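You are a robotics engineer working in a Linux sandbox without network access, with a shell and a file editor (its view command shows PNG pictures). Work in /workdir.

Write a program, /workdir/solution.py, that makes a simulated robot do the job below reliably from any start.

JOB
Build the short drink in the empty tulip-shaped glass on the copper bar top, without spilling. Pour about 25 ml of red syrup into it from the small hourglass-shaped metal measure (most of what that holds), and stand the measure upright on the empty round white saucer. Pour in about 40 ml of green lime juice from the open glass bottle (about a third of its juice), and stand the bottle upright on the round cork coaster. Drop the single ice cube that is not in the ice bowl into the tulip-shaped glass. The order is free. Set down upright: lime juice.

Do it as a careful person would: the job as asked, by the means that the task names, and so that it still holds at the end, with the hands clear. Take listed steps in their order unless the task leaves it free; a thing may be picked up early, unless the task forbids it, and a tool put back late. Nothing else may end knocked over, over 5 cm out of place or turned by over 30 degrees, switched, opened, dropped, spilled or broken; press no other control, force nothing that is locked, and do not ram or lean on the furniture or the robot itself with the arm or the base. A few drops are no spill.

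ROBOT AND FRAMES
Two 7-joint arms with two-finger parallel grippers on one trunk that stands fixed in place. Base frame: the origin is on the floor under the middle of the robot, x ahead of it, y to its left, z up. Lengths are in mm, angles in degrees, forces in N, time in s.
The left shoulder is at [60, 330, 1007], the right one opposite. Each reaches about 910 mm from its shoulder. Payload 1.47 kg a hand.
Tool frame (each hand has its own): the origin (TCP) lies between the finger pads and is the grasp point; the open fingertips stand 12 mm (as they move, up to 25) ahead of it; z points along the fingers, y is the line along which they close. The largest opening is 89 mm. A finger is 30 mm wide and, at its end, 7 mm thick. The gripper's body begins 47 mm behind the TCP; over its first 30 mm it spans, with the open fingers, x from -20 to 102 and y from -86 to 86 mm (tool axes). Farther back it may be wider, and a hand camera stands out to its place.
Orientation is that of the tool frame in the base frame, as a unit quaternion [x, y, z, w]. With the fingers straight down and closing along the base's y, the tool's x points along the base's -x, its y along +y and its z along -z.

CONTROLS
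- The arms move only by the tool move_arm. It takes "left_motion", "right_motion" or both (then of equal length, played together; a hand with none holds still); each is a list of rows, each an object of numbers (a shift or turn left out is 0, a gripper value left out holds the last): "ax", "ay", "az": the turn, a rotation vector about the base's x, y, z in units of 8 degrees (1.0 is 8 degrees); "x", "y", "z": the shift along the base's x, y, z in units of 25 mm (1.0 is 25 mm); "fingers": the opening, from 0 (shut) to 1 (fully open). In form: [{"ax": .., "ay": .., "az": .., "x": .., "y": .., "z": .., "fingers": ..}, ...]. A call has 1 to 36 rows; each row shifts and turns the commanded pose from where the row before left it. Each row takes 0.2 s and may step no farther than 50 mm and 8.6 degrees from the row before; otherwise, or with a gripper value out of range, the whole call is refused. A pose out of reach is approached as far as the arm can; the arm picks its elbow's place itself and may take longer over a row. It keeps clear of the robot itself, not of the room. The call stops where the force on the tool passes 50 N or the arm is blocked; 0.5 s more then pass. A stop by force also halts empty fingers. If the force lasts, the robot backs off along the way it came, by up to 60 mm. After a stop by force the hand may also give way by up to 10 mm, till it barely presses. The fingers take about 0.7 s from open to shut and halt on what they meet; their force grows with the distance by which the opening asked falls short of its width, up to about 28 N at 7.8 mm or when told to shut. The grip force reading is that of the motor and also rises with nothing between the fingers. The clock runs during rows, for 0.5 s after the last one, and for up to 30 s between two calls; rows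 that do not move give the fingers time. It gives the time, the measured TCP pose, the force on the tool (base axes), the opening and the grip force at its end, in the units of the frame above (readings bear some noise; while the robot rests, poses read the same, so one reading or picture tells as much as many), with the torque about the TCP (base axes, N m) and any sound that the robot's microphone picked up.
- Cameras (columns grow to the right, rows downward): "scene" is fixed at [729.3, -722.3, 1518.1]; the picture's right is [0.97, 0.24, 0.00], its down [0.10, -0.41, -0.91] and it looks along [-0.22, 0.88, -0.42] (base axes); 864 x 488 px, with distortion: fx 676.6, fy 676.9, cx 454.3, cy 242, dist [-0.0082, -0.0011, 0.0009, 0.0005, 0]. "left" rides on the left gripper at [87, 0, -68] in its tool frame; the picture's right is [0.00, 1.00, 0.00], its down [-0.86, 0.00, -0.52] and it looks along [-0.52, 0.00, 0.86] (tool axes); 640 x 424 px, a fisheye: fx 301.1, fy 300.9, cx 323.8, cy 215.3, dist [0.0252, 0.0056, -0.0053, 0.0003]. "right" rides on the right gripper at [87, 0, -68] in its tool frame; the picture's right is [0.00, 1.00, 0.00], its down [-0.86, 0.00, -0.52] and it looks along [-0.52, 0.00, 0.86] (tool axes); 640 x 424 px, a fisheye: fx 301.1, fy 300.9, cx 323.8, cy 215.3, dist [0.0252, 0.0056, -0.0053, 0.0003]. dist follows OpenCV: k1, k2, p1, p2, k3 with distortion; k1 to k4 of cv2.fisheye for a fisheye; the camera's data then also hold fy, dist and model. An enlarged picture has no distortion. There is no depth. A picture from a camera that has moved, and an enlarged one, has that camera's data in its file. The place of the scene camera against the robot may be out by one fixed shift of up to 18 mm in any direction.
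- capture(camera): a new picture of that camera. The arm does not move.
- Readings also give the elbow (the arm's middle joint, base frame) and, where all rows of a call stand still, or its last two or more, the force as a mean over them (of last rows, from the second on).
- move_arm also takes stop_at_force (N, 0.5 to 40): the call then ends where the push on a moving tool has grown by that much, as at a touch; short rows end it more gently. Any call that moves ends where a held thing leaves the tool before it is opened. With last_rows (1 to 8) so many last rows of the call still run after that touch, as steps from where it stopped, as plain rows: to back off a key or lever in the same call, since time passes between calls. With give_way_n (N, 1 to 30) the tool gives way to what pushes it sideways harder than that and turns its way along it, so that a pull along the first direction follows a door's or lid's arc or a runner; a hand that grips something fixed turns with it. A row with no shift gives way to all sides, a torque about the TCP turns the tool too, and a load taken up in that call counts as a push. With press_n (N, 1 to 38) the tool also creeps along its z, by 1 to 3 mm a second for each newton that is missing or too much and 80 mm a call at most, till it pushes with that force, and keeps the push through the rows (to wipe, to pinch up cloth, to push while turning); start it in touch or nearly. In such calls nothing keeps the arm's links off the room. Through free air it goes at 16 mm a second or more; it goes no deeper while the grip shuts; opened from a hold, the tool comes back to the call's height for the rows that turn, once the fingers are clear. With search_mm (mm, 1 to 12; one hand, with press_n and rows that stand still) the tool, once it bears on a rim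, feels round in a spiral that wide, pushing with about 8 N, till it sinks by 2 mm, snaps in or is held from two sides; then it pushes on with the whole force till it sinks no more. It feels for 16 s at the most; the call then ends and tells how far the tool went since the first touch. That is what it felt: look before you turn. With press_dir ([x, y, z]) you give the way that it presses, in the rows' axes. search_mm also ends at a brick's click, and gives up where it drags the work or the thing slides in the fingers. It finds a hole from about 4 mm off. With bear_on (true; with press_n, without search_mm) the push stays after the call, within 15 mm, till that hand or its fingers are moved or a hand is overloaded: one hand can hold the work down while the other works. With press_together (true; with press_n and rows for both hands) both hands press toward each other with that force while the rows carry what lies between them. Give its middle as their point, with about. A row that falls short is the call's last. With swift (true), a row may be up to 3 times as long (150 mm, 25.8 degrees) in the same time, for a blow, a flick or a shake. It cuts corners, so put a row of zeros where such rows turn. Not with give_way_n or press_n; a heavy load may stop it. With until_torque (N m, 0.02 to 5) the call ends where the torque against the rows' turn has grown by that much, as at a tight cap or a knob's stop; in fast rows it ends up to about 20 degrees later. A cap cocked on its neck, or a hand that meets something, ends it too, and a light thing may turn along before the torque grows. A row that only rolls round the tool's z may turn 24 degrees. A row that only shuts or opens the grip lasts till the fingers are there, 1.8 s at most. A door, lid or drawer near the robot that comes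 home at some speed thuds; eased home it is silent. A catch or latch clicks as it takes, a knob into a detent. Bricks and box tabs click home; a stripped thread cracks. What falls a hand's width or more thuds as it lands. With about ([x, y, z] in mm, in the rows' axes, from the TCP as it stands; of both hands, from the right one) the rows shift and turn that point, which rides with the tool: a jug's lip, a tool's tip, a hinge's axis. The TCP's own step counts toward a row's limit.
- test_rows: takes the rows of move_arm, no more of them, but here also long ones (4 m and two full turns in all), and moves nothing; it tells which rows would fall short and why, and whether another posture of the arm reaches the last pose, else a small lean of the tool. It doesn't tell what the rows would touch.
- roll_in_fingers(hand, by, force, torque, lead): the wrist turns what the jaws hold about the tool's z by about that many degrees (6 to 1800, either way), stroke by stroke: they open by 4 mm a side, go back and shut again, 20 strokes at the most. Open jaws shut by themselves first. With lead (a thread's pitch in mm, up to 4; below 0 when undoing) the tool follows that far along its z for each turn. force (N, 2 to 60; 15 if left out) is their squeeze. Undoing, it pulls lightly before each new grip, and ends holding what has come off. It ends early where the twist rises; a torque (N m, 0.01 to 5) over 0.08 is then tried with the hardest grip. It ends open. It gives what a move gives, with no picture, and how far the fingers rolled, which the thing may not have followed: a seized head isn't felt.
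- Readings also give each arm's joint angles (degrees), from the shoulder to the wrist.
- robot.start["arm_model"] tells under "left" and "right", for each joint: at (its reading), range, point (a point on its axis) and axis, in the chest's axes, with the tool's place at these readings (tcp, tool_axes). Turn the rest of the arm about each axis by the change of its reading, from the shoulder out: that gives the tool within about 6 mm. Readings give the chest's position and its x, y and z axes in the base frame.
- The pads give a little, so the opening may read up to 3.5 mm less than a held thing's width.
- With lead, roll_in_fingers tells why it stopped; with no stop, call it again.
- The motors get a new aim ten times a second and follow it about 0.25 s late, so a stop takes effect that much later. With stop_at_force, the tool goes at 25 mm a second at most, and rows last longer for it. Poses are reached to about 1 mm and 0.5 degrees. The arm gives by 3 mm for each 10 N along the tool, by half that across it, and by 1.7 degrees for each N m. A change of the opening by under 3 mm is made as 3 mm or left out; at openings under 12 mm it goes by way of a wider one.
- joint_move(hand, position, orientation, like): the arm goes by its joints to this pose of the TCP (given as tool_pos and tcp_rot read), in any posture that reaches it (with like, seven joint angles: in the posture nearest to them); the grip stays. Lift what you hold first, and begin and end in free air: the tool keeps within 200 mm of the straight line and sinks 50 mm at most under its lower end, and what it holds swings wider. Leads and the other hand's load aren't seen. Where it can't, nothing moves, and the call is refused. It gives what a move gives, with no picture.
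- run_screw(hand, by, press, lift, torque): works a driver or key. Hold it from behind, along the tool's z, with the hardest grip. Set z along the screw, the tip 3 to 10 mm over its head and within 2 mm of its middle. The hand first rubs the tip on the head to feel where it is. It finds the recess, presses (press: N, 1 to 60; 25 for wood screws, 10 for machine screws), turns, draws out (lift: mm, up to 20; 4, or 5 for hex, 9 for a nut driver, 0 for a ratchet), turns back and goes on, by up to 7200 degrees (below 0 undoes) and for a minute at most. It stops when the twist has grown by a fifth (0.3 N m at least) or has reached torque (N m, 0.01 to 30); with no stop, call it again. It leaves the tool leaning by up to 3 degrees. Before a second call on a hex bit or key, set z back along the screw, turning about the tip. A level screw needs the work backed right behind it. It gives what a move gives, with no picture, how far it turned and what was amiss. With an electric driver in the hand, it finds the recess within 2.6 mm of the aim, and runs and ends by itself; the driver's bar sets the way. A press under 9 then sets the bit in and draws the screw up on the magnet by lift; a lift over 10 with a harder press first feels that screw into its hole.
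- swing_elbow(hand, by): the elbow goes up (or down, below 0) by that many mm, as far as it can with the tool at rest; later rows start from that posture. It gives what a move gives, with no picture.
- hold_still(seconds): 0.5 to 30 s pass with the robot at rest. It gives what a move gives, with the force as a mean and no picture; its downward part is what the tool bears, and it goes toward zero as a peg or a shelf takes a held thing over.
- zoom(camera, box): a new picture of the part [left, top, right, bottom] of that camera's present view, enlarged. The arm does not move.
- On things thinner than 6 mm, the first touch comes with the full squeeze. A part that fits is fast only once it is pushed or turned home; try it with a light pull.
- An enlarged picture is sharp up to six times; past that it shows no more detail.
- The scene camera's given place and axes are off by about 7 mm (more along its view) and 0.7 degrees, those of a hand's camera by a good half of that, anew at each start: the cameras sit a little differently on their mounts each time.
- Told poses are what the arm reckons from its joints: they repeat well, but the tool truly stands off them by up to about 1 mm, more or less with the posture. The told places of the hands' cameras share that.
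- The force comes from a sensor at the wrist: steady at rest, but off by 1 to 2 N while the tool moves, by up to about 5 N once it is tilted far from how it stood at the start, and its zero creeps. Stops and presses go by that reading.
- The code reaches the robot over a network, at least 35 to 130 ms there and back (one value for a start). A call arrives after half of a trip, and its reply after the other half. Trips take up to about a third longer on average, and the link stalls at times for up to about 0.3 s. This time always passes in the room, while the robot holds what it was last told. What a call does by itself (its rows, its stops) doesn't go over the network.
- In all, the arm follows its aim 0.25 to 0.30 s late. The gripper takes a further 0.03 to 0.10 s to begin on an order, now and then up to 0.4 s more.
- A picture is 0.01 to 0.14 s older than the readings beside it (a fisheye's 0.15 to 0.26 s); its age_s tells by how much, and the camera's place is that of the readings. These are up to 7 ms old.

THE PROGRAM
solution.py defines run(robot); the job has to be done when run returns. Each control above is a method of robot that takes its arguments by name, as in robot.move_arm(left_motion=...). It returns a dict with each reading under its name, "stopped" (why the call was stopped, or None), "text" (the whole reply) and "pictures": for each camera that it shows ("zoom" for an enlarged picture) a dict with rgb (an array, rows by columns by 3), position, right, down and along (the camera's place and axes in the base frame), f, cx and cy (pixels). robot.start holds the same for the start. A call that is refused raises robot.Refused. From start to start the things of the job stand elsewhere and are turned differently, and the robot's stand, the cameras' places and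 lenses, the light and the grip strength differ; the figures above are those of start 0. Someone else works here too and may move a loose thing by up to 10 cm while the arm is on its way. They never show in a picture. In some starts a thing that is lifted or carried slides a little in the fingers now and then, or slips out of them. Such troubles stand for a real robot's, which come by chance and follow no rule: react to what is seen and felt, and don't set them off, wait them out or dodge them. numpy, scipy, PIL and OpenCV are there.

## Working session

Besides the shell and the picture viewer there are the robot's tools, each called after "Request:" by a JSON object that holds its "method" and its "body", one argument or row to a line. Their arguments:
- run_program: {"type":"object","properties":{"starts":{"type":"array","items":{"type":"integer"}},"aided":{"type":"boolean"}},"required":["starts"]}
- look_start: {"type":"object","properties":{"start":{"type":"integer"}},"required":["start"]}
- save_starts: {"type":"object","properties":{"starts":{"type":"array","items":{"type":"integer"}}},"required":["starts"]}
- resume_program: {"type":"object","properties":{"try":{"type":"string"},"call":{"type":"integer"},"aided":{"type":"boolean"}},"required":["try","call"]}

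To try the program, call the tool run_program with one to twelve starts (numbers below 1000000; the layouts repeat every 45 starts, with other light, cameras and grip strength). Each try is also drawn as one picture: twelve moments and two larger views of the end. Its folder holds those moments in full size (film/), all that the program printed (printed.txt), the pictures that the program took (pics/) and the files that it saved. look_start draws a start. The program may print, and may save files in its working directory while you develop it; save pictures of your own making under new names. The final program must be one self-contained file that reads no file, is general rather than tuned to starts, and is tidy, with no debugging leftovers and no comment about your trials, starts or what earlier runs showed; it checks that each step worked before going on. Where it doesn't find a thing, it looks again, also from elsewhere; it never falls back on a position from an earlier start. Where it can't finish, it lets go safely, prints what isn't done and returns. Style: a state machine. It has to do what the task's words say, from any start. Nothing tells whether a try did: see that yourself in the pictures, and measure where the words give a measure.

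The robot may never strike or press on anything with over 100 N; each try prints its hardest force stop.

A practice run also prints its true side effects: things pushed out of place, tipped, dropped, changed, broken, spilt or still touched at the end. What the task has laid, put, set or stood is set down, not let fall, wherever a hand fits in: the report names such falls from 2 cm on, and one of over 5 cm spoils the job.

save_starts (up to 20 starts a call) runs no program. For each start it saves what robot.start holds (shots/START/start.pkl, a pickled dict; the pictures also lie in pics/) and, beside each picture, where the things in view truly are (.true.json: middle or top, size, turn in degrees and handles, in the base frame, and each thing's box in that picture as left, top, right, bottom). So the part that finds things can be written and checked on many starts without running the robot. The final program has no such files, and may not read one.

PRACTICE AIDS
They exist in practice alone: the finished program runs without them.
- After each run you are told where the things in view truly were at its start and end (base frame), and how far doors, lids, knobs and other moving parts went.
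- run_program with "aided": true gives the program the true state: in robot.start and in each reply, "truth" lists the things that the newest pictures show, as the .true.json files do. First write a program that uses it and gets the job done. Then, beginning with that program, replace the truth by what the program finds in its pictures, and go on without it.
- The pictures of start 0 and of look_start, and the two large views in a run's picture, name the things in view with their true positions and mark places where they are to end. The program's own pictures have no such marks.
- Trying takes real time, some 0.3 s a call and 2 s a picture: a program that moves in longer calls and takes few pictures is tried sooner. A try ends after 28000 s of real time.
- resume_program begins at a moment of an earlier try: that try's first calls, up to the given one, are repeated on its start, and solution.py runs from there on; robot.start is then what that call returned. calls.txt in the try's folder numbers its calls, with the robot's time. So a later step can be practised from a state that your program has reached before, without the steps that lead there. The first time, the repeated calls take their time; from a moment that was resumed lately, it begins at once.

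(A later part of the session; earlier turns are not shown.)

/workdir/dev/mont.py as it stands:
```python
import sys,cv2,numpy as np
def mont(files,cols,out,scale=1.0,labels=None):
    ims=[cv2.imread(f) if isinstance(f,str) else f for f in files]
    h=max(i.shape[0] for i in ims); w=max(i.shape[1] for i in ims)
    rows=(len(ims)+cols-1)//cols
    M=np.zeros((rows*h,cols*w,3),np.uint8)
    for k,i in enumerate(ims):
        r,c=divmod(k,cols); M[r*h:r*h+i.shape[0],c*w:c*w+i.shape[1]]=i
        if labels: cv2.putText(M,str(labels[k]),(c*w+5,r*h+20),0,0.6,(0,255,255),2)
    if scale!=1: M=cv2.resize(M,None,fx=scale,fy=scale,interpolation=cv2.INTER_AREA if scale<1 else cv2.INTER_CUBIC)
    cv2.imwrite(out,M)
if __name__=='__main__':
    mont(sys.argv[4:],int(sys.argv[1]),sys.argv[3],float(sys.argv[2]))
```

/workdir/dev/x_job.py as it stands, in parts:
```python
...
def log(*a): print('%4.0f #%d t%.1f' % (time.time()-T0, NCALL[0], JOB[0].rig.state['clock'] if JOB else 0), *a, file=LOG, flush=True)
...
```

Request:
{"method": "run_program", "body": {
  "starts": [32,36,37,38,39,40,41,42,43,44],
  "aided": true
}}

```text
start 32: the program ran to its end; ended at 514 s after 274 calls; force stops 0; side effects: none; picture: runs/046_start32/film.png
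truly, at the start (base frame, mm): spirit measure middle [661.0, 313.0, 984.0], turned -64.0 degrees; tulip glass middle [774.0, -52.0, 995.0], turned -37.0 degrees; saucer middle [947.0, 213.0, 950.0], turned 145.0 degrees; lime juice bottle middle [614.0, 119.0, 1025.0], turned 139.0 degrees; coaster middle [736.0, 84.0, 943.0], turned -77.0 degrees; ice cube middle [536.0, 224.0, 952.0], turned -15.0 degrees; mint sprig middle [588.0, 340.0, 1106.0], turned 64.0 degrees
truly, at the end (base frame, mm): spirit measure middle [947.0, 214.0, 990.0], turned -104.0 degrees; tulip glass middle [774.0, -52.0, 995.0], turned -37.0 degrees; saucer middle [947.0, 213.0, 950.0], turned 145.0 degrees; lime juice bottle middle [737.0, 85.0, 1030.0], turned 134.0 degrees; coaster middle [735.0, 84.0, 943.0], turned -77.0 degrees; bottle cap middle [556.0, 466.0, 1106.0], turned 100.0 degrees; tea carafe middle [610.0, -710.0, 1065.0], turned 90.0 degrees; nozzle cap middle [639.0, 436.0, 1113.0], turned 90.0 degrees; steel straw middle [585.0, -830.0, 1043.0], turned 108.0 degrees; steel straw middle [590.0, -837.0, 1043.0], turned -38.0 degrees; shaker top middle [600.0, -585.0, 1004.0], turned 90.0 degrees; steel straw middle [565.0, -860.0, 1044.0], turned -144.0 degrees; glass bottle middle [556.0, 466.0, 1025.0], turned 100.0 degrees; straw pot middle [575.0, -845.0, 1002.0], turned 90.0 degrees; mint sprig middle [588.0, 340.0, 1106.0], turned 64.0 degrees; lime middle [645.0, 591.0, 968.0], turned 93.0 degrees

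start 36: the program ran to its end; ended at 442 s after 254 calls; force stops 0; side effects: none; picture: runs/046_start36/film.png
truly, at the start (base frame, mm): spirit measure middle [581.0, 326.0, 984.0], turned 64.0 degrees; tulip glass middle [539.0, 1.0, 995.0], turned 3.0 degrees; saucer middle [808.0, 184.0, 950.0], turned -3.0 degrees; lime juice bottle middle [429.0, 68.0, 1025.0], turned -30.0 degrees; coaster middle [562.0, 189.0, 943.0], turned -90.0 degrees; ice cube middle [482.0, -65.0, 952.0], turned 155.0 degrees; nozzle cap middle [525.0, -288.0, 1113.0], turned 90.0 degrees; juice cup middle [472.0, -182.0, 975.0], turned 90.0 degrees; mint sprig middle [438.0, 390.0, 1106.0], turned 64.0 degrees; hibiscus syrup bottle middle [525.0, -288.0, 1021.0], turned 90.0 degrees; cocktail strainer middle [418.0, -271.0, 947.0], turned 90.0 degrees; tin lid middle [666.0, -156.0, 1085.0], turned 118.0 degrees; bottle cap middle [406.0, 516.0, 1106.0], turned 100.0 degrees; long mocktail middle [438.0, 390.0, 1018.0], turned 90.0 degrees; nozzle cap middle [489.0, 486.0, 1113.0], turned 90.0 degrees; tea tin middle [666.0, -156.0, 1015.0], turned 118.0 degrees
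truly, at the end (base frame, mm): spirit measure middle [808.0, 184.0, 990.0], turned -13.0 degrees; tulip glass middle [539.0, 1.0, 995.0], turned 3.0 degrees; saucer middle [808.0, 184.0, 950.0], turned -3.0 degrees; lime juice bottle middle [562.0, 189.0, 1030.0], turned -37.0 degrees; coaster middle [562.0, 189.0, 943.0], turned -91.0 degrees; ice cube middle [531.0, 5.0, 973.0], turned 144.0 degrees; bottle cap middle [406.0, 516.0, 1106.0], turned 100.0 degrees; nozzle cap middle [489.0, 486.0, 1113.0], turned 90.0 degrees; tea carafe middle [460.0, -660.0, 1065.0], turned 90.0 degrees; tin lid middle [627.0, 485.0, 1085.0], turned 59.0 degrees; steel straw middle [435.0, -780.0, 1043.0], turned 108.0 degrees; steel straw middle [440.0, -788.0, 1043.0], turned -38.0 degrees; steel straw middle [415.0, -810.0, 1044.0], turned -144.0 degrees; mint sprig middle [438.0, 390.0, 1106.0], turned 64.0 degrees; shaker top middle [450.0, -535.0, 1004.0], turned 90.0 degrees; highball glass middle [630.0, -635.0, 1018.0], turned 90.0 degrees

start 37: the program ran to its end; ended at 447 s after 241 calls; force stops 0; side effects: none; picture: runs/046_start37/film.png
truly, at the start (base frame, mm): spirit measure middle [707.0, 145.0, 984.0], turned -150.0 degrees; tulip glass middle [474.0, -16.0, 995.0], turned 141.0 degrees; saucer middle [727.0, 335.0, 950.0], turned -162.0 degrees; lime juice bottle middle [459.0, 205.0, 1025.0], turned -147.0 degrees; coaster middle [600.0, 83.0, 943.0], turned 74.0 degrees; ice cube middle [422.0, 314.0, 952.0], turned -73.0 degrees; mint sprig middle [438.0, 440.0, 1106.0], turned 64.0 degrees; nozzle cap middle [525.0, -238.0, 1113.0], turned 90.0 degrees; juice cup middle [472.0, -132.0, 975.0], turned 90.0 degrees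; hibiscus syrup bottle middle [525.0, -238.0, 1021.0], turned 90.0 degrees; cocktail strainer middle [418.0, -221.0, 947.0], turned 90.0 degrees; long mocktail middle [438.0, 440.0, 1018.0], turned 90.0 degrees; bottle cap middle [406.0, 566.0, 1106.0], turned 100.0 degrees; nozzle cap middle [489.0, 536.0, 1113.0], turned 90.0 degrees; tin lid middle [666.0, -106.0, 1085.0], turned 118.0 degrees; shaker tin middle [515.0, -370.0, 1027.0], turned 90.0 degrees
truly, at the end (base frame, mm): spirit measure middle [725.0, 338.0, 990.0], turned -132.0 degrees; tulip glass middle [474.0, -16.0, 995.0], turned 141.0 degrees; saucer middle [727.0, 335.0, 950.0], turned -162.0 degrees; lime juice bottle middle [599.0, 82.0, 1030.0], turned 146.0 degrees; coaster middle [600.0, 83.0, 943.0], turned 74.0 degrees; nozzle cap middle [489.0, 536.0, 1113.0], turned 90.0 degrees; bottle cap middle [406.0, 566.0, 1106.0], turned 100.0 degrees; tin lid middle [627.0, 535.0, 1085.0], turned 59.0 degrees; tea carafe middle [460.0, -610.0, 1065.0], turned 90.0 degrees; mint sprig middle [438.0, 440.0, 1106.0], turned 64.0 degrees; tea syrup bottle middle [489.0, 536.0, 1021.0], turned 90.0 degrees; glass bottle middle [406.0, 566.0, 1025.0], turned 100.0 degrees; highball glass middle [630.0, -585.0, 1018.0], turned 90.0 degrees; shaker top middle [450.0, -485.0, 1004.0], turned 90.0 degrees; tea tin middle [627.0, 535.0, 1015.0], turned 59.0 degrees; garnish plate middle [531.0, 693.0, 951.0], turned 92.0 degrees

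start 38: the program ran to its end; ended at 403 s after 228 calls; force stops 0; side effects: none; picture: runs/046_start38/film.png
truly, at the start (base frame, mm): spirit measure middle [500.0, 312.0, 984.0], turned 105.0 degrees; tulip glass middle [554.0, 26.0, 995.0], turned -125.0 degrees; saucer middle [857.0, 338.0, 950.0], turned -103.0 degrees; lime juice bottle middle [435.0, 83.0, 1025.0], turned 103.0 degrees; coaster middle [862.0, 80.0, 943.0], turned -158.0 degrees; ice cube middle [531.0, 227.0, 952.0], turned -24.0 degrees; mint sprig middle [438.0, 390.0, 1106.0], turned 64.0 degrees; long mocktail middle [438.0, 390.0, 1018.0], turned 90.0 degrees; bottle cap middle [406.0, 516.0, 1106.0], turned 100.0 degrees; nozzle cap middle [525.0, -288.0, 1113.0], turned 90.0 degrees; nozzle cap middle [489.0, 486.0, 1113.0], turned 90.0 degrees; juice cup middle [472.0, -182.0, 975.0], turned 90.0 degrees; glass bottle middle [406.0, 516.0, 1025.0], turned 100.0 degrees; hibiscus syrup bottle middle [525.0, -288.0, 1021.0], turned 90.0 degrees; tea syrup bottle middle [489.0, 486.0, 1021.0], turned 90.0 degrees; cocktail strainer middle [418.0, -271.0, 947.0], turned 90.0 degrees
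truly, at the end (base frame, mm): spirit measure middle [856.0, 337.0, 990.0], turned 17.0 degrees; tulip glass middle [554.0, 26.0, 995.0], turned -125.0 degrees; saucer middle [857.0, 338.0, 950.0], turned -103.0 degrees; lime juice bottle middle [862.0, 81.0, 1030.0], turned 31.0 degrees; coaster middle [862.0, 80.0, 943.0], turned -158.0 degrees; bottle cap middle [406.0, 516.0, 1106.0], turned 100.0 degrees; nozzle cap middle [489.0, 486.0, 1113.0], turned 90.0 degrees; tea carafe middle [460.0, -660.0, 1065.0], turned 90.0 degrees; tin lid middle [627.0, 485.0, 1085.0], turned 59.0 degrees; steel straw middle [435.0, -780.0, 1043.0], turned 108.0 degrees; steel straw middle [440.0, -788.0, 1043.0], turned -38.0 degrees; steel straw middle [415.0, -810.0, 1044.0], turned -144.0 degrees; mint sprig middle [438.0, 390.0, 1106.0], turned 64.0 degrees; shaker top middle [450.0, -535.0, 1004.0], turned 90.0 degrees; highball glass middle [630.0, -635.0, 1018.0], turned 90.0 degrees; tea syrup bottle middle [489.0, 486.0, 1021.0], turned 90.0 degrees

start 39: the program ran to its end; ended at 411 s after 233 calls; force stops 0; side effects: none; picture: runs/046_start39/film.png
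truly, at the start (base frame, mm): spirit measure middle [562.0, 125.0, 984.0], turned 19.0 degrees; tulip glass middle [465.0, -8.0, 995.0], turned -21.0 degrees; saucer middle [830.0, 259.0, 950.0], turned 77.0 degrees; lime juice bottle middle [483.0, 264.0, 1025.0], turned 108.0 degrees; coaster middle [810.0, 2.0, 943.0], turned -104.0 degrees; ice cube middle [424.0, 127.0, 952.0], turned -11.0 degrees; mint sprig middle [438.0, 390.0, 1106.0], turned 64.0 degrees; nozzle cap middle [525.0, -288.0, 1113.0], turned 90.0 degrees; juice cup middle [472.0, -182.0, 975.0], turned 90.0 degrees; long mocktail middle [438.0, 390.0, 1018.0], turned 90.0 degrees; tin lid middle [666.0, -156.0, 1085.0], turned 118.0 degrees; bottle cap middle [406.0, 516.0, 1106.0], turned 100.0 degrees; nozzle cap middle [489.0, 486.0, 1113.0], turned 90.0 degrees; hibiscus syrup bottle middle [525.0, -288.0, 1021.0], turned 90.0 degrees; tea tin middle [666.0, -156.0, 1015.0], turned 118.0 degrees; cocktail strainer middle [418.0, -271.0, 947.0], turned 90.0 degrees
truly, at the end (base frame, mm): spirit measure middle [828.0, 257.0, 990.0], turned 48.0 degrees; tulip glass middle [465.0, -8.0, 995.0], turned -21.0 degrees; saucer middle [830.0, 259.0, 950.0], turned 77.0 degrees; lime juice bottle middle [812.0, 3.0, 1030.0], turned 64.0 degrees; coaster middle [810.0, 2.0, 943.0], turned -104.0 degrees; bottle cap middle [406.0, 516.0, 1106.0], turned 100.0 degrees; nozzle cap middle [489.0, 486.0, 1113.0], turned 90.0 degrees; tea carafe middle [460.0, -660.0, 1065.0], turned 90.0 degrees; tin lid middle [627.0, 485.0, 1085.0], turned 59.0 degrees; steel straw middle [435.0, -780.0, 1043.0], turned 108.0 degrees; steel straw middle [440.0, -788.0, 1043.0], turned -38.0 degrees; steel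 straw middle [415.0, -810.0, 1044.0], turned -144.0 degrees; mint sprig middle [438.0, 390.0, 1106.0], turned 64.0 degrees; shaker top middle [450.0, -535.0, 1004.0], turned 90.0 degrees; highball glass middle [630.0, -635.0, 1018.0], turned 90.0 degrees; tea syrup bottle middle [489.0, 486.0, 1021.0], turned 90.0 degrees

start 40: the program ran to its end; ended at 425 s after 246 calls; force stops 0; side effects: none; picture: runs/046_start40/film.png
truly, at the start (base frame, mm): spirit measure middle [752.0, 43.0, 984.0], turned 30.0 degrees; tulip glass middle [555.0, 39.0, 995.0], turned -111.0 degrees; saucer middle [922.0, 270.0, 950.0], turned -116.0 degrees; lime juice bottle middle [409.0, -4.0, 1025.0], turned 107.0 degrees; coaster middle [684.0, 199.0, 943.0], turned -8.0 degrees; ice cube middle [528.0, -52.0, 952.0], turned 31.0 degrees; mint sprig middle [438.0, 390.0, 1106.0], turned 64.0 degrees; nozzle cap middle [525.0, -288.0, 1113.0], turned 90.0 degrees; juice cup middle [472.0, -182.0, 975.0], turned 90.0 degrees; long mocktail middle [438.0, 390.0, 1018.0], turned 90.0 degrees; nozzle cap middle [489.0, 486.0, 1113.0], turned 90.0 degrees; bottle cap middle [406.0, 516.0, 1106.0], turned 100.0 degrees; hibiscus syrup bottle middle [525.0, -288.0, 1021.0], turned 90.0 degrees; cocktail strainer middle [418.0, -271.0, 947.0], turned 90.0 degrees; tin lid middle [666.0, -156.0, 1085.0], turned 118.0 degrees; tea syrup bottle middle [489.0, 486.0, 1021.0], turned 90.0 degrees
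truly, at the end (base frame, mm): spirit measure middle [921.0, 272.0, 990.0], turned 92.0 degrees; tulip glass middle [555.0, 39.0, 995.0], turned -111.0 degrees; saucer middle [922.0, 270.0, 950.0], turned -116.0 degrees; lime juice bottle middle [687.0, 202.0, 1030.0], turned 120.0 degrees; coaster middle [684.0, 200.0, 943.0], turned -8.0 degrees; ice cube middle [556.0, 41.0, 972.0], turned -3.0 degrees; bottle cap middle [406.0, 516.0, 1106.0], turned 100.0 degrees; nozzle cap middle [489.0, 486.0, 1113.0], turned 90.0 degrees; tea carafe middle [460.0, -660.0, 1065.0], turned 90.0 degrees; tin lid middle [627.0, 485.0, 1085.0], turned 59.0 degrees; steel straw middle [435.0, -780.0, 1043.0], turned 108.0 degrees; steel straw middle [440.0, -788.0, 1043.0], turned -38.0 degrees; steel straw middle [415.0, -810.0, 1044.0], turned -144.0 degrees; shaker top middle [450.0, -535.0, 1004.0], turned 90.0 degrees; mint sprig middle [438.0, 390.0, 1106.0], turned 64.0 degrees; highball glass middle [630.0, -635.0, 1018.0], turned 90.0 degrees

start 41: the program ran to its end; ended at 430 s after 237 calls; force stops 0; side effects: none; picture: runs/046_start41/film.png
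truly, at the start (base frame, mm): spirit measure middle [425.0, -29.0, 984.0], turned 48.0 degrees; tulip glass middle [541.0, 46.0, 995.0], turned 170.0 degrees; saucer middle [898.0, 150.0, 950.0], turned 81.0 degrees; lime juice bottle middle [599.0, 348.0, 1025.0], turned 134.0 degrees; coaster middle [824.0, -29.0, 943.0], turned -161.0 degrees; ice cube middle [473.0, 169.0, 952.0], turned -19.0 degrees; mint sprig middle [438.0, 390.0, 1106.0], turned 64.0 degrees; long mocktail middle [438.0, 390.0, 1018.0], turned 90.0 degrees; nozzle cap middle [525.0, -288.0, 1113.0], turned 90.0 degrees; juice cup middle [472.0, -182.0, 975.0], turned 90.0 degrees; bottle cap middle [406.0, 516.0, 1106.0], turned 100.0 degrees; nozzle cap middle [489.0, 486.0, 1113.0], turned 90.0 degrees; hibiscus syrup bottle middle [525.0, -288.0, 1021.0], turned 90.0 degrees; cocktail strainer middle [418.0, -271.0, 947.0], turned 90.0 degrees; tin lid middle [666.0, -156.0, 1085.0], turned 118.0 degrees; tea syrup bottle middle [489.0, 486.0, 1021.0], turned 90.0 degrees
truly, at the end (base frame, mm): spirit measure middle [899.0, 153.0, 990.0], turned 50.0 degrees; tulip glass middle [541.0, 46.0, 995.0], turned 170.0 degrees; saucer middle [898.0, 150.0, 950.0], turned 81.0 degrees; lime juice bottle middle [823.0, -27.0, 1030.0], turned -10.0 degrees; coaster middle [824.0, -29.0, 943.0], turned -161.0 degrees; bottle cap middle [406.0, 516.0, 1106.0], turned 100.0 degrees; nozzle cap middle [489.0, 486.0, 1113.0], turned 90.0 degrees; tea carafe middle [460.0, -660.0, 1065.0], turned 90.0 degrees; tin lid middle [627.0, 485.0, 1085.0], turned 59.0 degrees; steel straw middle [435.0, -780.0, 1043.0], turned 108.0 degrees; steel straw middle [440.0, -788.0, 1043.0], turned -38.0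 degrees; steel straw middle [414.0, -810.0, 1044.0], turned -144.0 degrees; mint sprig middle [438.0, 390.0, 1106.0], turned 64.0 degrees; shaker top middle [450.0, -535.0, 1004.0], turned 90.0 degrees; highball glass middle [630.0, -635.0, 1018.0], turned 90.0 degrees; tea syrup bottle middle [489.0, 486.0, 1021.0], turned 90.0 degrees
truly, parts that move: tea cupboard drawer slides from 0 (shut) to 475 (open) mm: 0 at the start, 0 to 0 on the way, 0 at the end

start 42: the program ran to its end; ended at 454 s after 243 calls; force stops 0; side effects: none; picture: runs/046_start42/film.png
truly, at the start (base frame, mm): spirit measure middle [724.0, 227.0, 984.0], turned -94.0 degrees; tulip glass middle [388.0, -77.0, 995.0], turned -85.0 degrees; saucer middle [863.0, 325.0, 950.0], turned 85.0 degrees; lime juice bottle middle [583.0, 344.0, 1025.0], turned 0.0 degrees; coaster middle [588.0, 215.0, 943.0], turned -48.0 degrees; ice cube middle [476.0, 39.0, 952.0], turned -113.0 degrees; nozzle cap middle [525.0, -288.0, 1113.0], turned 90.0 degrees; mint sprig middle [438.0, 390.0, 1106.0], turned 64.0 degrees; juice cup middle [472.0, -182.0, 975.0], turned 90.0 degrees; hibiscus syrup bottle middle [525.0, -288.0, 1021.0], turned 90.0 degrees; tin lid middle [666.0, -156.0, 1085.0], turned 118.0 degrees; cocktail strainer middle [418.0, -271.0, 947.0], turned 90.0 degrees; bottle cap middle [406.0, 516.0, 1106.0], turned 100.0 degrees; long mocktail middle [438.0, 390.0, 1018.0], turned 90.0 degrees; nozzle cap middle [489.0, 486.0, 1113.0], turned 90.0 degrees; tea tin middle [666.0, -156.0, 1015.0], turned 118.0 degrees
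truly, at the end (base frame, mm): spirit measure middle [862.0, 325.0, 990.0], turned -112.0 degrees; tulip glass middle [388.0, -77.0, 995.0], turned -85.0 degrees; saucer middle [863.0, 325.0, 950.0], turned 85.0 degrees; lime juice bottle middle [587.0, 214.0, 1030.0], turned -96.0 degrees; coaster middle [588.0, 215.0, 943.0], turned -48.0 degrees; ice cube middle [388.0, -83.0, 973.0], turned -96.0 degrees; bottle cap middle [406.0, 516.0, 1106.0], turned 100.0 degrees; nozzle cap middle [489.0, 486.0, 1113.0], turned 90.0 degrees; tea carafe middle [460.0, -660.0, 1065.0], turned 90.0 degrees; tin lid middle [627.0, 485.0, 1085.0], turned 59.0 degrees; steel straw middle [435.0, -780.0, 1043.0], turned 108.0 degrees; steel straw middle [440.0, -788.0, 1043.0], turned -38.0 degrees; steel straw middle [415.0, -810.0, 1044.0], turned -144.0 degrees; mint sprig middle [438.0, 390.0, 1106.0], turned 64.0 degrees; shaker top middle [450.0, -535.0, 1004.0], turned 90.0 degrees; highball glass middle [630.0, -635.0, 1018.0], turned 90.0 degrees

start 43: the program ran to its end; ended at 407 s after 237 calls; force stops 0; side effects: none; picture: runs/046_start43/film.png
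truly, at the start (base frame, mm): spirit measure middle [620.0, 327.0, 984.0], turned -132.0 degrees; tulip glass middle [501.0, -67.0, 995.0], turned -27.0 degrees; saucer middle [850.0, 202.0, 950.0], turned -47.0 degrees; lime juice bottle middle [549.0, 222.0, 1025.0], turned 169.0 degrees; coaster middle [677.0, 3.0, 943.0], turned -57.0 degrees; ice cube middle [494.0, 44.0, 952.0], turned 45.0 degrees; nozzle cap middle [525.0, -288.0, 1113.0], turned 90.0 degrees; juice cup middle [472.0, -182.0, 975.0], turned 90.0 degrees; mint sprig middle [438.0, 390.0, 1106.0], turned 64.0 degrees; hibiscus syrup bottle middle [525.0, -288.0, 1021.0], turned 90.0 degrees; cocktail strainer middle [418.0, -271.0, 947.0], turned 90.0 degrees; tin lid middle [666.0, -156.0, 1085.0], turned 118.0 degrees; long mocktail middle [438.0, 390.0, 1018.0], turned 90.0 degrees; bottle cap middle [406.0, 516.0, 1106.0], turned 100.0 degrees; tea tin middle [666.0, -156.0, 1015.0], turned 118.0 degrees; nozzle cap middle [489.0, 486.0, 1113.0], turned 90.0 degrees
truly, at the end (base frame, mm): spirit measure middle [852.0, 193.0, 990.0], turned 177.0 degrees; tulip glass middle [501.0, -67.0, 995.0], turned -27.0 degrees; saucer middle [850.0, 202.0, 950.0], turned -47.0 degrees; lime juice bottle middle [677.0, 4.0, 1030.0], turned 126.0 degrees; coaster middle [677.0, 3.0, 943.0], turned -57.0 degrees; ice cube middle [499.0, -65.0, 970.0], turned 44.0 degrees; bottle cap middle [406.0, 516.0, 1106.0], turned 100.0 degrees; nozzle cap middle [489.0, 486.0, 1113.0], turned 90.0 degrees; tea carafe middle [460.0, -660.0, 1065.0], turned 90.0 degrees; tin lid middle [627.0, 485.0, 1085.0], turned 59.0 degrees; steel straw middle [435.0, -780.0, 1043.0], turned 108.0 degrees; steel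 straw middle [440.0, -788.0, 1043.0], turned -38.0 degrees; steel straw middle [415.0, -810.0, 1044.0], turned -144.0 degrees; mint sprig middle [438.0, 390.0, 1106.0], turned 64.0 degrees; shaker top middle [450.0, -535.0, 1004.0], turned 90.0 degrees; highball glass middle [630.0, -635.0, 1018.0], turned 90.0 degrees

start 44: the program ran to its end; ended at 629 s after 365 calls; force stops 0; side effects: none; picture: runs/046_start44/film.png
truly, at the start (base frame, mm): spirit measure middle [516.0, 224.0, 984.0], turned -25.0 degrees; tulip glass middle [520.0, 117.0, 995.0], turned 106.0 degrees; saucer middle [834.0, 357.0, 950.0], turned 29.0 degrees; lime juice bottle middle [417.0, 221.0, 1025.0], turned 73.0 degrees; coaster middle [841.0, 50.0, 943.0], turned -100.0 degrees; ice cube middle [515.0, -89.0, 952.0], turned -175.0 degrees; mint sprig middle [438.0, 390.0, 1106.0], turned 64.0 degrees; bottle cap middle [406.0, 516.0, 1106.0], turned 100.0 degrees; long mocktail middle [438.0, 390.0, 1018.0], turned 90.0 degrees; nozzle cap middle [489.0, 486.0, 1113.0], turned 90.0 degrees; nozzle cap middle [525.0, -288.0, 1113.0], turned 90.0 degrees; juice cup middle [472.0, -182.0, 975.0], turned 90.0 degrees; glass bottle middle [406.0, 516.0, 1025.0], turned 100.0 degrees; tea syrup bottle middle [489.0, 486.0, 1021.0], turned 90.0 degrees; hibiscus syrup bottle middle [525.0, -288.0, 1021.0], turned 90.0 degrees; cocktail strainer middle [418.0, -271.0, 947.0], turned 90.0 degrees
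truly, at the end (base frame, mm): spirit measure middle [834.0, 358.0, 990.0], turned 147.0 degrees; tulip glass middle [520.0, 117.0, 995.0], turned 106.0 degrees; saucer middle [834.0, 357.0, 950.0], turned 29.0 degrees; lime juice bottle middle [838.0, 50.0, 1030.0], turned 63.0 degrees; coaster middle [841.0, 50.0, 943.0], turned -100.0 degrees; ice cube middle [517.0, 114.0, 974.0], turned 172.0 degrees; bottle cap middle [406.0, 516.0, 1106.0], turned 100.0 degrees; nozzle cap middle [489.0, 486.0, 1113.0], turned 90.0 degrees; tea carafe middle [460.0, -660.0, 1065.0], turned 90.0 degrees; tin lid middle [627.0, 485.0, 1085.0], turned 59.0 degrees; steel straw middle [435.0, -780.0, 1043.0], turned 108.0 degrees; steel straw middle [440.0, -788.0, 1043.0], turned -38.0 degrees; shaker top middle [450.0, -535.0, 1004.0], turned 90.0 degrees; mint sprig middle [438.0, 390.0, 1106.0], turned 64.0 degrees; highball glass middle [630.0, -635.0, 1018.0], turned 90.0 degrees; tea syrup bottle middle [489.0, 486.0, 1021.0], turned 90.0 degrees
Setback in state POUR: the glass is not seen where it was.
```

```bash
cd /workdir && export OMP_NUM_THREADS=1 OPENBLAS_NUM_THREADS=1 && cat > /tmp/sm.py <<'E'
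import sys,glob,re
for d in sorted(glob.glob(f'/workdir/runs/{sys.argv[1]}_*'),key=lambda d:int(d.split('start')[1])):
    L=open(d+'/log.txt').read().split('\n'); print('==',d.split('start')[1],L[-2][:5],'s')
    rises=[]; 
    for l in L:
        if re.search('plan |TROUBLE|MOVED|drift|step |cube share|Trace|Error|refused',l): print('  ',l[:190])
        m=re.search(r'level (\S+) -> (\S+), rise (\S+)',l)
        if m: rises.append(m.group(3) if m.group(1)!='0.0' else '['+m.group(3)+']')
    j=[float(r) for r in rises if r[0]!='[']
    print('   rises',*rises,'= %.1f'%sum(j),'| sunk',*[l.split('sunk')[1] for l in L if '  sunk' in l],'| top',*[l.split('changed')[1][:5] for l in L if 'top changed' in l],'| min match',min([float(re.search(r'match (\S+)',l).group(1)) for l in L if 'confirm' in l] or [0]),
      '| tilt',*[l.split('tilt')[1].split()[0] for l in L if 'in hand' in l and 'tilt' in l])
E
python3 /tmp/sm.py 046; grep -B14 -A6 "TROUBLE" runs/046_start44/log.txt | cut -c1-180
```

```text
== 32 2380  s
    390 #94 t108.4    plan 
    402 #94 t108.4    plan 
    950 #94 t108.4    plan bL>[563 -80] w71 p19 c1.1 | mL>[563  99] w27 p26 c6.0 | mLP>S w27 p25 c10.9 | bLP>S w71 p13 c5.0 | cR>S w26 p53 c3.5
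   1781 #187 t336.1    refused joint_move was refused: it found no way there; nothing moved
   1781 #187 t336.1    step left to [  45.5  -10.6   10.   110.2 -102.6   72.9  124. ] got [ 36.  -15.3 -18.5 100.3 -67.1  61.6  71.5] off inf
   rises [27.4] 0.0 0.0 21.4 11.7 3.8 = 36.9 | sunk  -0.0 true -0.5 | top  0.89 | min match 0.29 | tilt 0 0 1 0 0 0 0 0 1 0 0 0 0 0
== 36 2100  s
    506 #94 t102.8    plan mLP>S w27 p32 c5.1 | bLP>S w71 p13 c5.3 | cL>S w26 p46 c4.2
   rises [23.4] 0.0 12.4 9.0 13.2 7.0 = 41.6 | sunk  0.8 true -0.7 | top  0.54 | min match 0.29 | tilt 0 0 1 1 1 1 1 0 0 0
== 37 2030  s
    473 #97 t113.0    plan mLP>S w27 p39 c4.4 | bLP>S w71 p18 c6.2 | cR>S w26 p49 c3.6
   rises [20.5] 0.0 0.0 11.6 5.4 1.9 56.1 = 75.0 | sunk  1.2 true -0.2 | top  0.59 | min match 0.38 | tilt 0 0 0 1 0 0 0 0 0 0
== 38 1844  s
    435 #95 t99.3    plan mLP>S w27 p37 c5.0 | bLP>S w71 p15 c5.9 | cR>S w26 p48 c3.3
   rises [23.1] 0.0 4.3 13.9 17.9 3.2 = 39.3 | sunk  0.3 true 1.0 | top  1.00 | min match 0.34 | tilt 1 0 0 4 0 0 0 0 1 1
== 39 1821  s
    467 #96 t102.9    plan mLP>S w27 p40 c5.1 | bLP>S w71 p19 c5.8 | cR>S w26 p46 c3.6
   rises [25.2] 0.0 0.0 25.6 5.7 11.8 = 43.1 | sunk  -1.4 true 0.1 | top  1.00 | min match 0.31 | tilt 0 0 5 5 0 0 0 0 0 0
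== 40 1848  s
    490 #97 t105.5    plan mLP>S w27 p38 c5.0 | bLP>S w71 p14 c5.1 | cL>S w26 p72 c4.4
   rises [28.6] 0.0 0.0 25.2 6.2 8.4 = 39.8 | sunk  -0.4 true 0.5 | top  0.52 | min match 0.27 | tilt 0 1 0 2 0 0 0 2 0 0
== 41 1848  s
    454 #94 t106.3    plan mLP>S w27 p28 c4.4 | bLP>S w71 p24 c10.5 | cR>S w26 p49 c3.5
   rises [28.3] 0.0 0.0 17.8 16.9 9.7 = 44.4 | sunk  -0.3 true 0.3 | top  0.66 | min match 0.27 | tilt 0 0 1 1 0 1 0 0 1 1
== 42 2007  s
    493 #95 t108.3    plan mLP>S w27 p27 c5.4 | bLP>S w71 p20 c5.9 | cR>S w26 p49 c3.6
   rises [22.8] 0.0 5.2 13.9 9.8 13.6 = 42.5 | sunk  4.5 true 0.2 | top  1.00 | min match 0.27 | tilt 1 0 1 1 0 0 0 0 1 1
== 43 1907  s
    476 #94 t96.8    plan mLP>S w43 p57 c18.1 | bLP>S w71 p18 c5.6 | cL>S w26 p52 c3.4
   rises [29.6] 0.0 10.8 16.7 8.0 6.4 = 41.9 | sunk  -4.3 true -1.0 | top  1.00 | min match 0.28 | tilt 1 1 3 7 0 0 1 1 1 0
== 44 2235  s
    464 #96 t105.8    plan mLP>S w43 p64 c15.3 | bLP>S w71 p11 c6.4 | cL>S w26 p62 c3.9
    611 #114 t174.3   TROUBLE the glass is not seen where it was
   1096 #214 t307.1    plan mLP>S w43 p45 c16.4 | bLP>S w71 p18 c6.1 | cL>S w26 p58 c4.0
   1647 #273 t474.0    refused joint_move was refused: it found no way there; nothing moved
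   1647 #273 t474.0    step right to [ 54.7 -21.5 -91.2  91.3  66.6 116.3 -91.4] got [ 38.7 -24.5 -68.2  88.2  33.7  87.9 -37.8] off inf
   1649 #273 t474.0    refused joint_move was refused: it found no way there; nothing moved
   1649 #273 t474.0    step right to [ 54.7 -21.5 -91.2  91.3  66.6 116.3 -91.4] got [ 38.7 -24.5 -68.2  88.2  33.7  87.9 -37.8] off inf
   1651 #273 t474.0    refused joint_move was refused: it found no way there; nothing moved
   1651 #273 t474.0    step right to [ 54.7 -21.5 -91.2  91.3  66.6 116.3 -91.4] got [ 38.7 -24.5 -68.2  88.2  33.7  87.9 -37.8] off inf
   1653 #273 t474.0    refused joint_move was refused: it found no way there; nothing moved
   1653 #273 t474.0    step right to [ 54.7 -21.5 -91.2  91.3  66.6 116.3 -91.4] got [ 38.7 -24.5 -68.2  88.2  33.7  87.9 -37.8] off inf
   1656 #273 t474.0    refused joint_move was refused: it found no way there; nothing moved
   1656 #273 t474.0    step right to [ 54.7 -21.5 -91.2  91.3  66.6 116.3 -91.4] got [ 38.7 -24.5 -68.2  88.2  33.7  87.9 -37.8] off inf
   1657 #273 t474.0    refused joint_move was refused: it found no way there; nothing moved
   1657 #273 t474.0    step right to [ 54.7 -21.5 -91.2  91.3  66.6 116.3 -91.4] got [ 38.7 -24.5 -68.2  88.2  33.7  87.9 -37.8] off inf
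   2130 #308 t549.1    refused joint_move was refused: it found no way there; nothing moved
   2130 #308 t549.1    step right to [-31.9  24.8   9.7  61.6  76.1 102.6 -88.7] got [ 13.1 -12.7 -29.5  84.3  -3.1  62.3 -11.3] off inf
   2131 #308 t549.1    refused joint_move was refused: it found no way there; nothing moved
   2131 #308 t549.1    step right to [-31.9  24.8   9.7  61.6  76.1 102.6 -88.7] got [ 13.1 -12.7 -29.5  84.3  -3.1  62.3 -11.3] off inf
   2132 #308 t549.1    refused joint_move was refused: it found no way there; nothing moved
   2132 #308 t549.1    step right to [-31.9  24.8   9.7  61.6  76.1 102.6 -88.7] got [ 13.1 -12.7 -29.5  84.3  -3.1  62.3 -11.3] off inf
   2134 #308 t549.1    refused joint_move was refused: it found no way there; nothing moved
   2134 #308 t549.1    step right to [-31.9  24.8   9.7  61.6  76.1 102.6 -88.7] got [ 13.1 -12.7 -29.5  84.3  -3.1  62.3 -11.3] off inf
   2135 #308 t549.1    refused joint_move was refused: it found no way there; nothing moved
   2135 #308 t549.1    step right to [-31.9  24.8   9.7  61.6  76.1 102.6 -88.7] got [ 13.1 -12.7 -29.5  84.3  -3.1  62.3 -11.3] off inf
   2136 #308 t549.1    refused joint_move was refused: it found no way there; nothing moved
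   2136 #308 t549.1    step right to [-31.9  24.8   9.7  61.6  76.1 102.6 -88.7] got [ 13.1 -12.7 -29.5  84.3  -3.1  62.3 -11.3] off inf
   rises [24.9] 0.0 6.0 15.4 7.0 16.4 = 44.8 | sunk  4.6 true -0.0 | top  1.00 | min match 0.26 | tilt 1 1 0 0 0 0 0 0 0 0 0 0
 189 #96 t105.8    find glass [519.8 116.7 940. ] err [-0.2 -0.3]
 192 #96 t105.8    find measure [515.5 223.7 940. ] err [-0.5 -0.3]
 196 #96 t105.8    find bottle [417.3 221.7 940. ] err [0.3 0.7]
 202 #96 t105.8    find cube [515.2 -89.2 940. ] err [ 0.2 -0.2]
 363 #96 t105.8 PLAN
 464 #96 t105.8    plan mLP>S w43 p64 c15.3 | bLP>S w71 p11 c6.4 | cL>S w26 p62 c3.9
 464 #96 t105.8 TAKE
 486 #103 t145.7    confirm measure match 0.28 off [-1.3  1.3] err [-1.7  1. ]
 501 #106 t153.6    in hand bring tilt 1 middle off [ 0.5 -0.5  0.2] w 42.8 F 27
 501 #106 t153.6 BRING measure left width 42.8
 564 #109 t166.3    in hand pour tilt 1 middle off [ 0.3 -0.7 -0.3] w 42.8 F 28
 564 #109 t166.3 POUR measure left width 42.8
 603 #113 t174.3    watch right away 671 elev 38 from -92 hidden 0.00
 611 #114 t174.3    confirm glass match 0.26 off [ -0.1 -11.2] err [ -0.3 -11.5]
 611 #114 t174.3   TROUBLE the glass is not seen where it was
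 611 #114 t174.3 RECOVER measure left width 42.8
 745 #123 t200.2    lowered [ 0.2  0.  -0.2]
 772 #129 t210.5 SURVEY
1031 #214 t307.1    find coaster [841.5  49.8 940. ] err [ 0.5 -0.2]
1033 #214 t307.1    find saucer [834.6 357.2 940. ] err [0.6 0.2]
1034 #214 t307.1    find glass [519.7 116.7 940. ] err [-0.3 -0.3]
```

```bash
cd /workdir && ls parts dev runs | head -100 && wc -l parts/* && cat dev/env.py && cat /tmp/ed.py
```

```text
dev:
base.py
build.py
cam.py
carve.py
carve2.py
crop.py
draw.py
env.py
hull.py
ikfit.py
kin.py
last.sh
lay.py
lay2.py
links.pkl
mont.py
nullfit.py
nullfit2.py
offplan.py
offreal.py
p.py
shots.py
static.py
x_common.py
x_e1.py
x_e2.py
x_e3.py
x_exp.py
x_from.py
x_job.py
x_null.py
x_pour.py
x_resume1.py
x_shoot.py

parts:
a_head.py
b_things.py
c_arm.py
d_plan.py
e_rig.py
f_view.py
g_survey.py
h_scout.py
i_job.py

runs:
004_start0
005_start1
006_start25
007_start0
008_start0
009_start1
010_start25
011_start1
012_start1
013_start1
014_start1
015_start1
016_start1
017_start1
018_start1
019_start2
019_start3
019_start4
019_start5
020_start5
021_start5
022_start2
023_start5
024_start5
025_start3
026_start3
027_start3
028_start3
029_start10
029_start11
029_start6
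029_start7
029_start8
029_start9
030_start12
030_start13
030_start14
030_start15
030_start16
030_start17
031_start12
031_start13
031_start14
031_start15
031_start16
031_start17
032_start14
033_start14
034_start13
034_start14
036_start18
036_start19
   90 parts/a_head.py
  162 parts/b_things.py
  216 parts/c_arm.py
  369 parts/d_plan.py
  195 parts/e_rig.py
  243 parts/f_view.py
  152 parts/g_survey.py
   98 parts/h_scout.py
  371 parts/i_job.py
 1896 total
import pickle,sys,time,glob; sys.path.insert(0,'/workdir/dev')
for f in sorted(glob.glob('/workdir/parts/*.py')): exec(compile(open(f).read(),f,'exec'))
from mont import mont
np.set_printoptions(precision=1,suppress=True,linewidth=180)
NAMES={'glass':'tulip glass','measure':'spirit measure','bottle':'lime juice bottle','cube':'ice cube','coaster':'coaster','saucer':'saucer'}
def shots(run): return pickle.load(open(f'/workdir/runs/{run}/shots.pkl','rb'))
def surveyed(run): return pickle.load(open(f'/workdir/runs/{run}/survey.pkl','rb'))
def true_heights(T,m=3):
    H=np.zeros((len(Room.GRID[0]),len(Room.GRID[1])))
    for k,t in T.items():
        if isinstance(k,tuple) and t.get('foot_top_z',[0,0])[1]>TABLE:
            c=t['centre']; r=max(t['size'][:2])/2
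            H=np.maximum(H,(t['foot_top_z'][1]-TABLE)*(np.hypot(Room.GRID[0][:,None]-c[0],Room.GRID[1]-c[1])<r+m))
    return H
def true_things(T): return {k:np.r_[T[v]['centre'][:2],T[v]['foot_top_z'][0]] for k,v in NAMES.items()}
_ARMS={}
def arms_of(st):
    if not _ARMS: _ARMS.update({h:Arm(st['arm_model'][h],np.array(st['chest position']),np.random.default_rng(0)) for h in HANDS})
    return _ARMS
def to_view(s,arms):
    balls=[]
    for h in HANDS:
        c,r,_,_=arms[h].body(s['joints'][h],s.get('openings',{}).get(h,89.))
        if h==s['hand']:
            p,R=s['pose']; hb,hr=hand_balls(s.get('openings',{}).get(h,89.)); c[len(Arm.LINKS):]=p+hb@R.T
            keep=np.ones(len(r),bool); keep[len(Arm.LINKS):len(Arm.LINKS)+2]=False; c,r=c[keep],r[keep]
        balls.append(np.c_[c,r+2])
    return View(s,s['hand'],np.concatenate(balls))
def load_views(run):
    views,T,st=surveyed(run); arms=arms_of(st)
    return [to_view(s,arms) for s in views],T,st
import os
def calibrated(run):
    V,T,st=load_views(run); f=f'/workdir/runs/{run}/mount.pkl'
    if not os.path.exists(f): pickle.dump(mount_errors(V),open(f,'wb'))
    E=pickle.load(open(f,'rb'))
    return [v.mount(E[v.camera]) for v in V],T,st,E
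def job_shots(run):
    S,E,T,ST=pickle.load(open(f'/workdir/runs/{run}/shots.pkl','rb')); return S,E,T,ST
def job_view(s,E): return View(s,s['hand'],s['balls']).mount(E[s['hand']])
def true_foot(s,n): t=s['truth'][n]; return np.r_[t['centre'][:2],t['foot_top_z'][0]]
def scatter(x,y,c,lx='',ly='',size=560):
    im=np.full((size,size,3),255,np.uint8); x0,x1,y0,y1=x.min(),x.max(),y.min(),y.max()
    cols=cv2.applyColorMap(np.clip(c*255,0,255).astype(np.uint8)[:,None],cv2.COLORMAP_TURBO)[:,0]
    for i in np.argsort(c): cv2.circle(im,(int(20+(x[i]-x0)/(x1-x0)*(size-40)),int(size-20-(y[i]-y0)/(y1-y0)*(size-50))),3,cols[i].tolist(),-1)
    cv2.putText(im,f'{lx} {x0:.0f}..{x1:.0f}  {ly} {y0:.0f}..{y1:.0f}',(5,16),0,0.55,(0,0,0),1); cv2.rectangle(im,(0,0),(size-1,size-1),(0,0,0)); return im
def sub(f, a, b, n=1):
    p='/workdir/parts/'+f if '/' not in f else f
    s=open(p).read(); assert s.count(a)>=1, (f, a[:60]); assert n==0 or s.count(a)==n, (f, a[:60], s.count(a)); open(p,'w').write(s.replace(a,b))
def between(f, a, b, new):
    p='/workdir/parts/'+f if '/' not in f else f
    s=open(p).read(); i=s.index(a); j=len(s) if b is None else s.index(b,i); open(p,'w').write(s[:i]+new+s[j:])
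```

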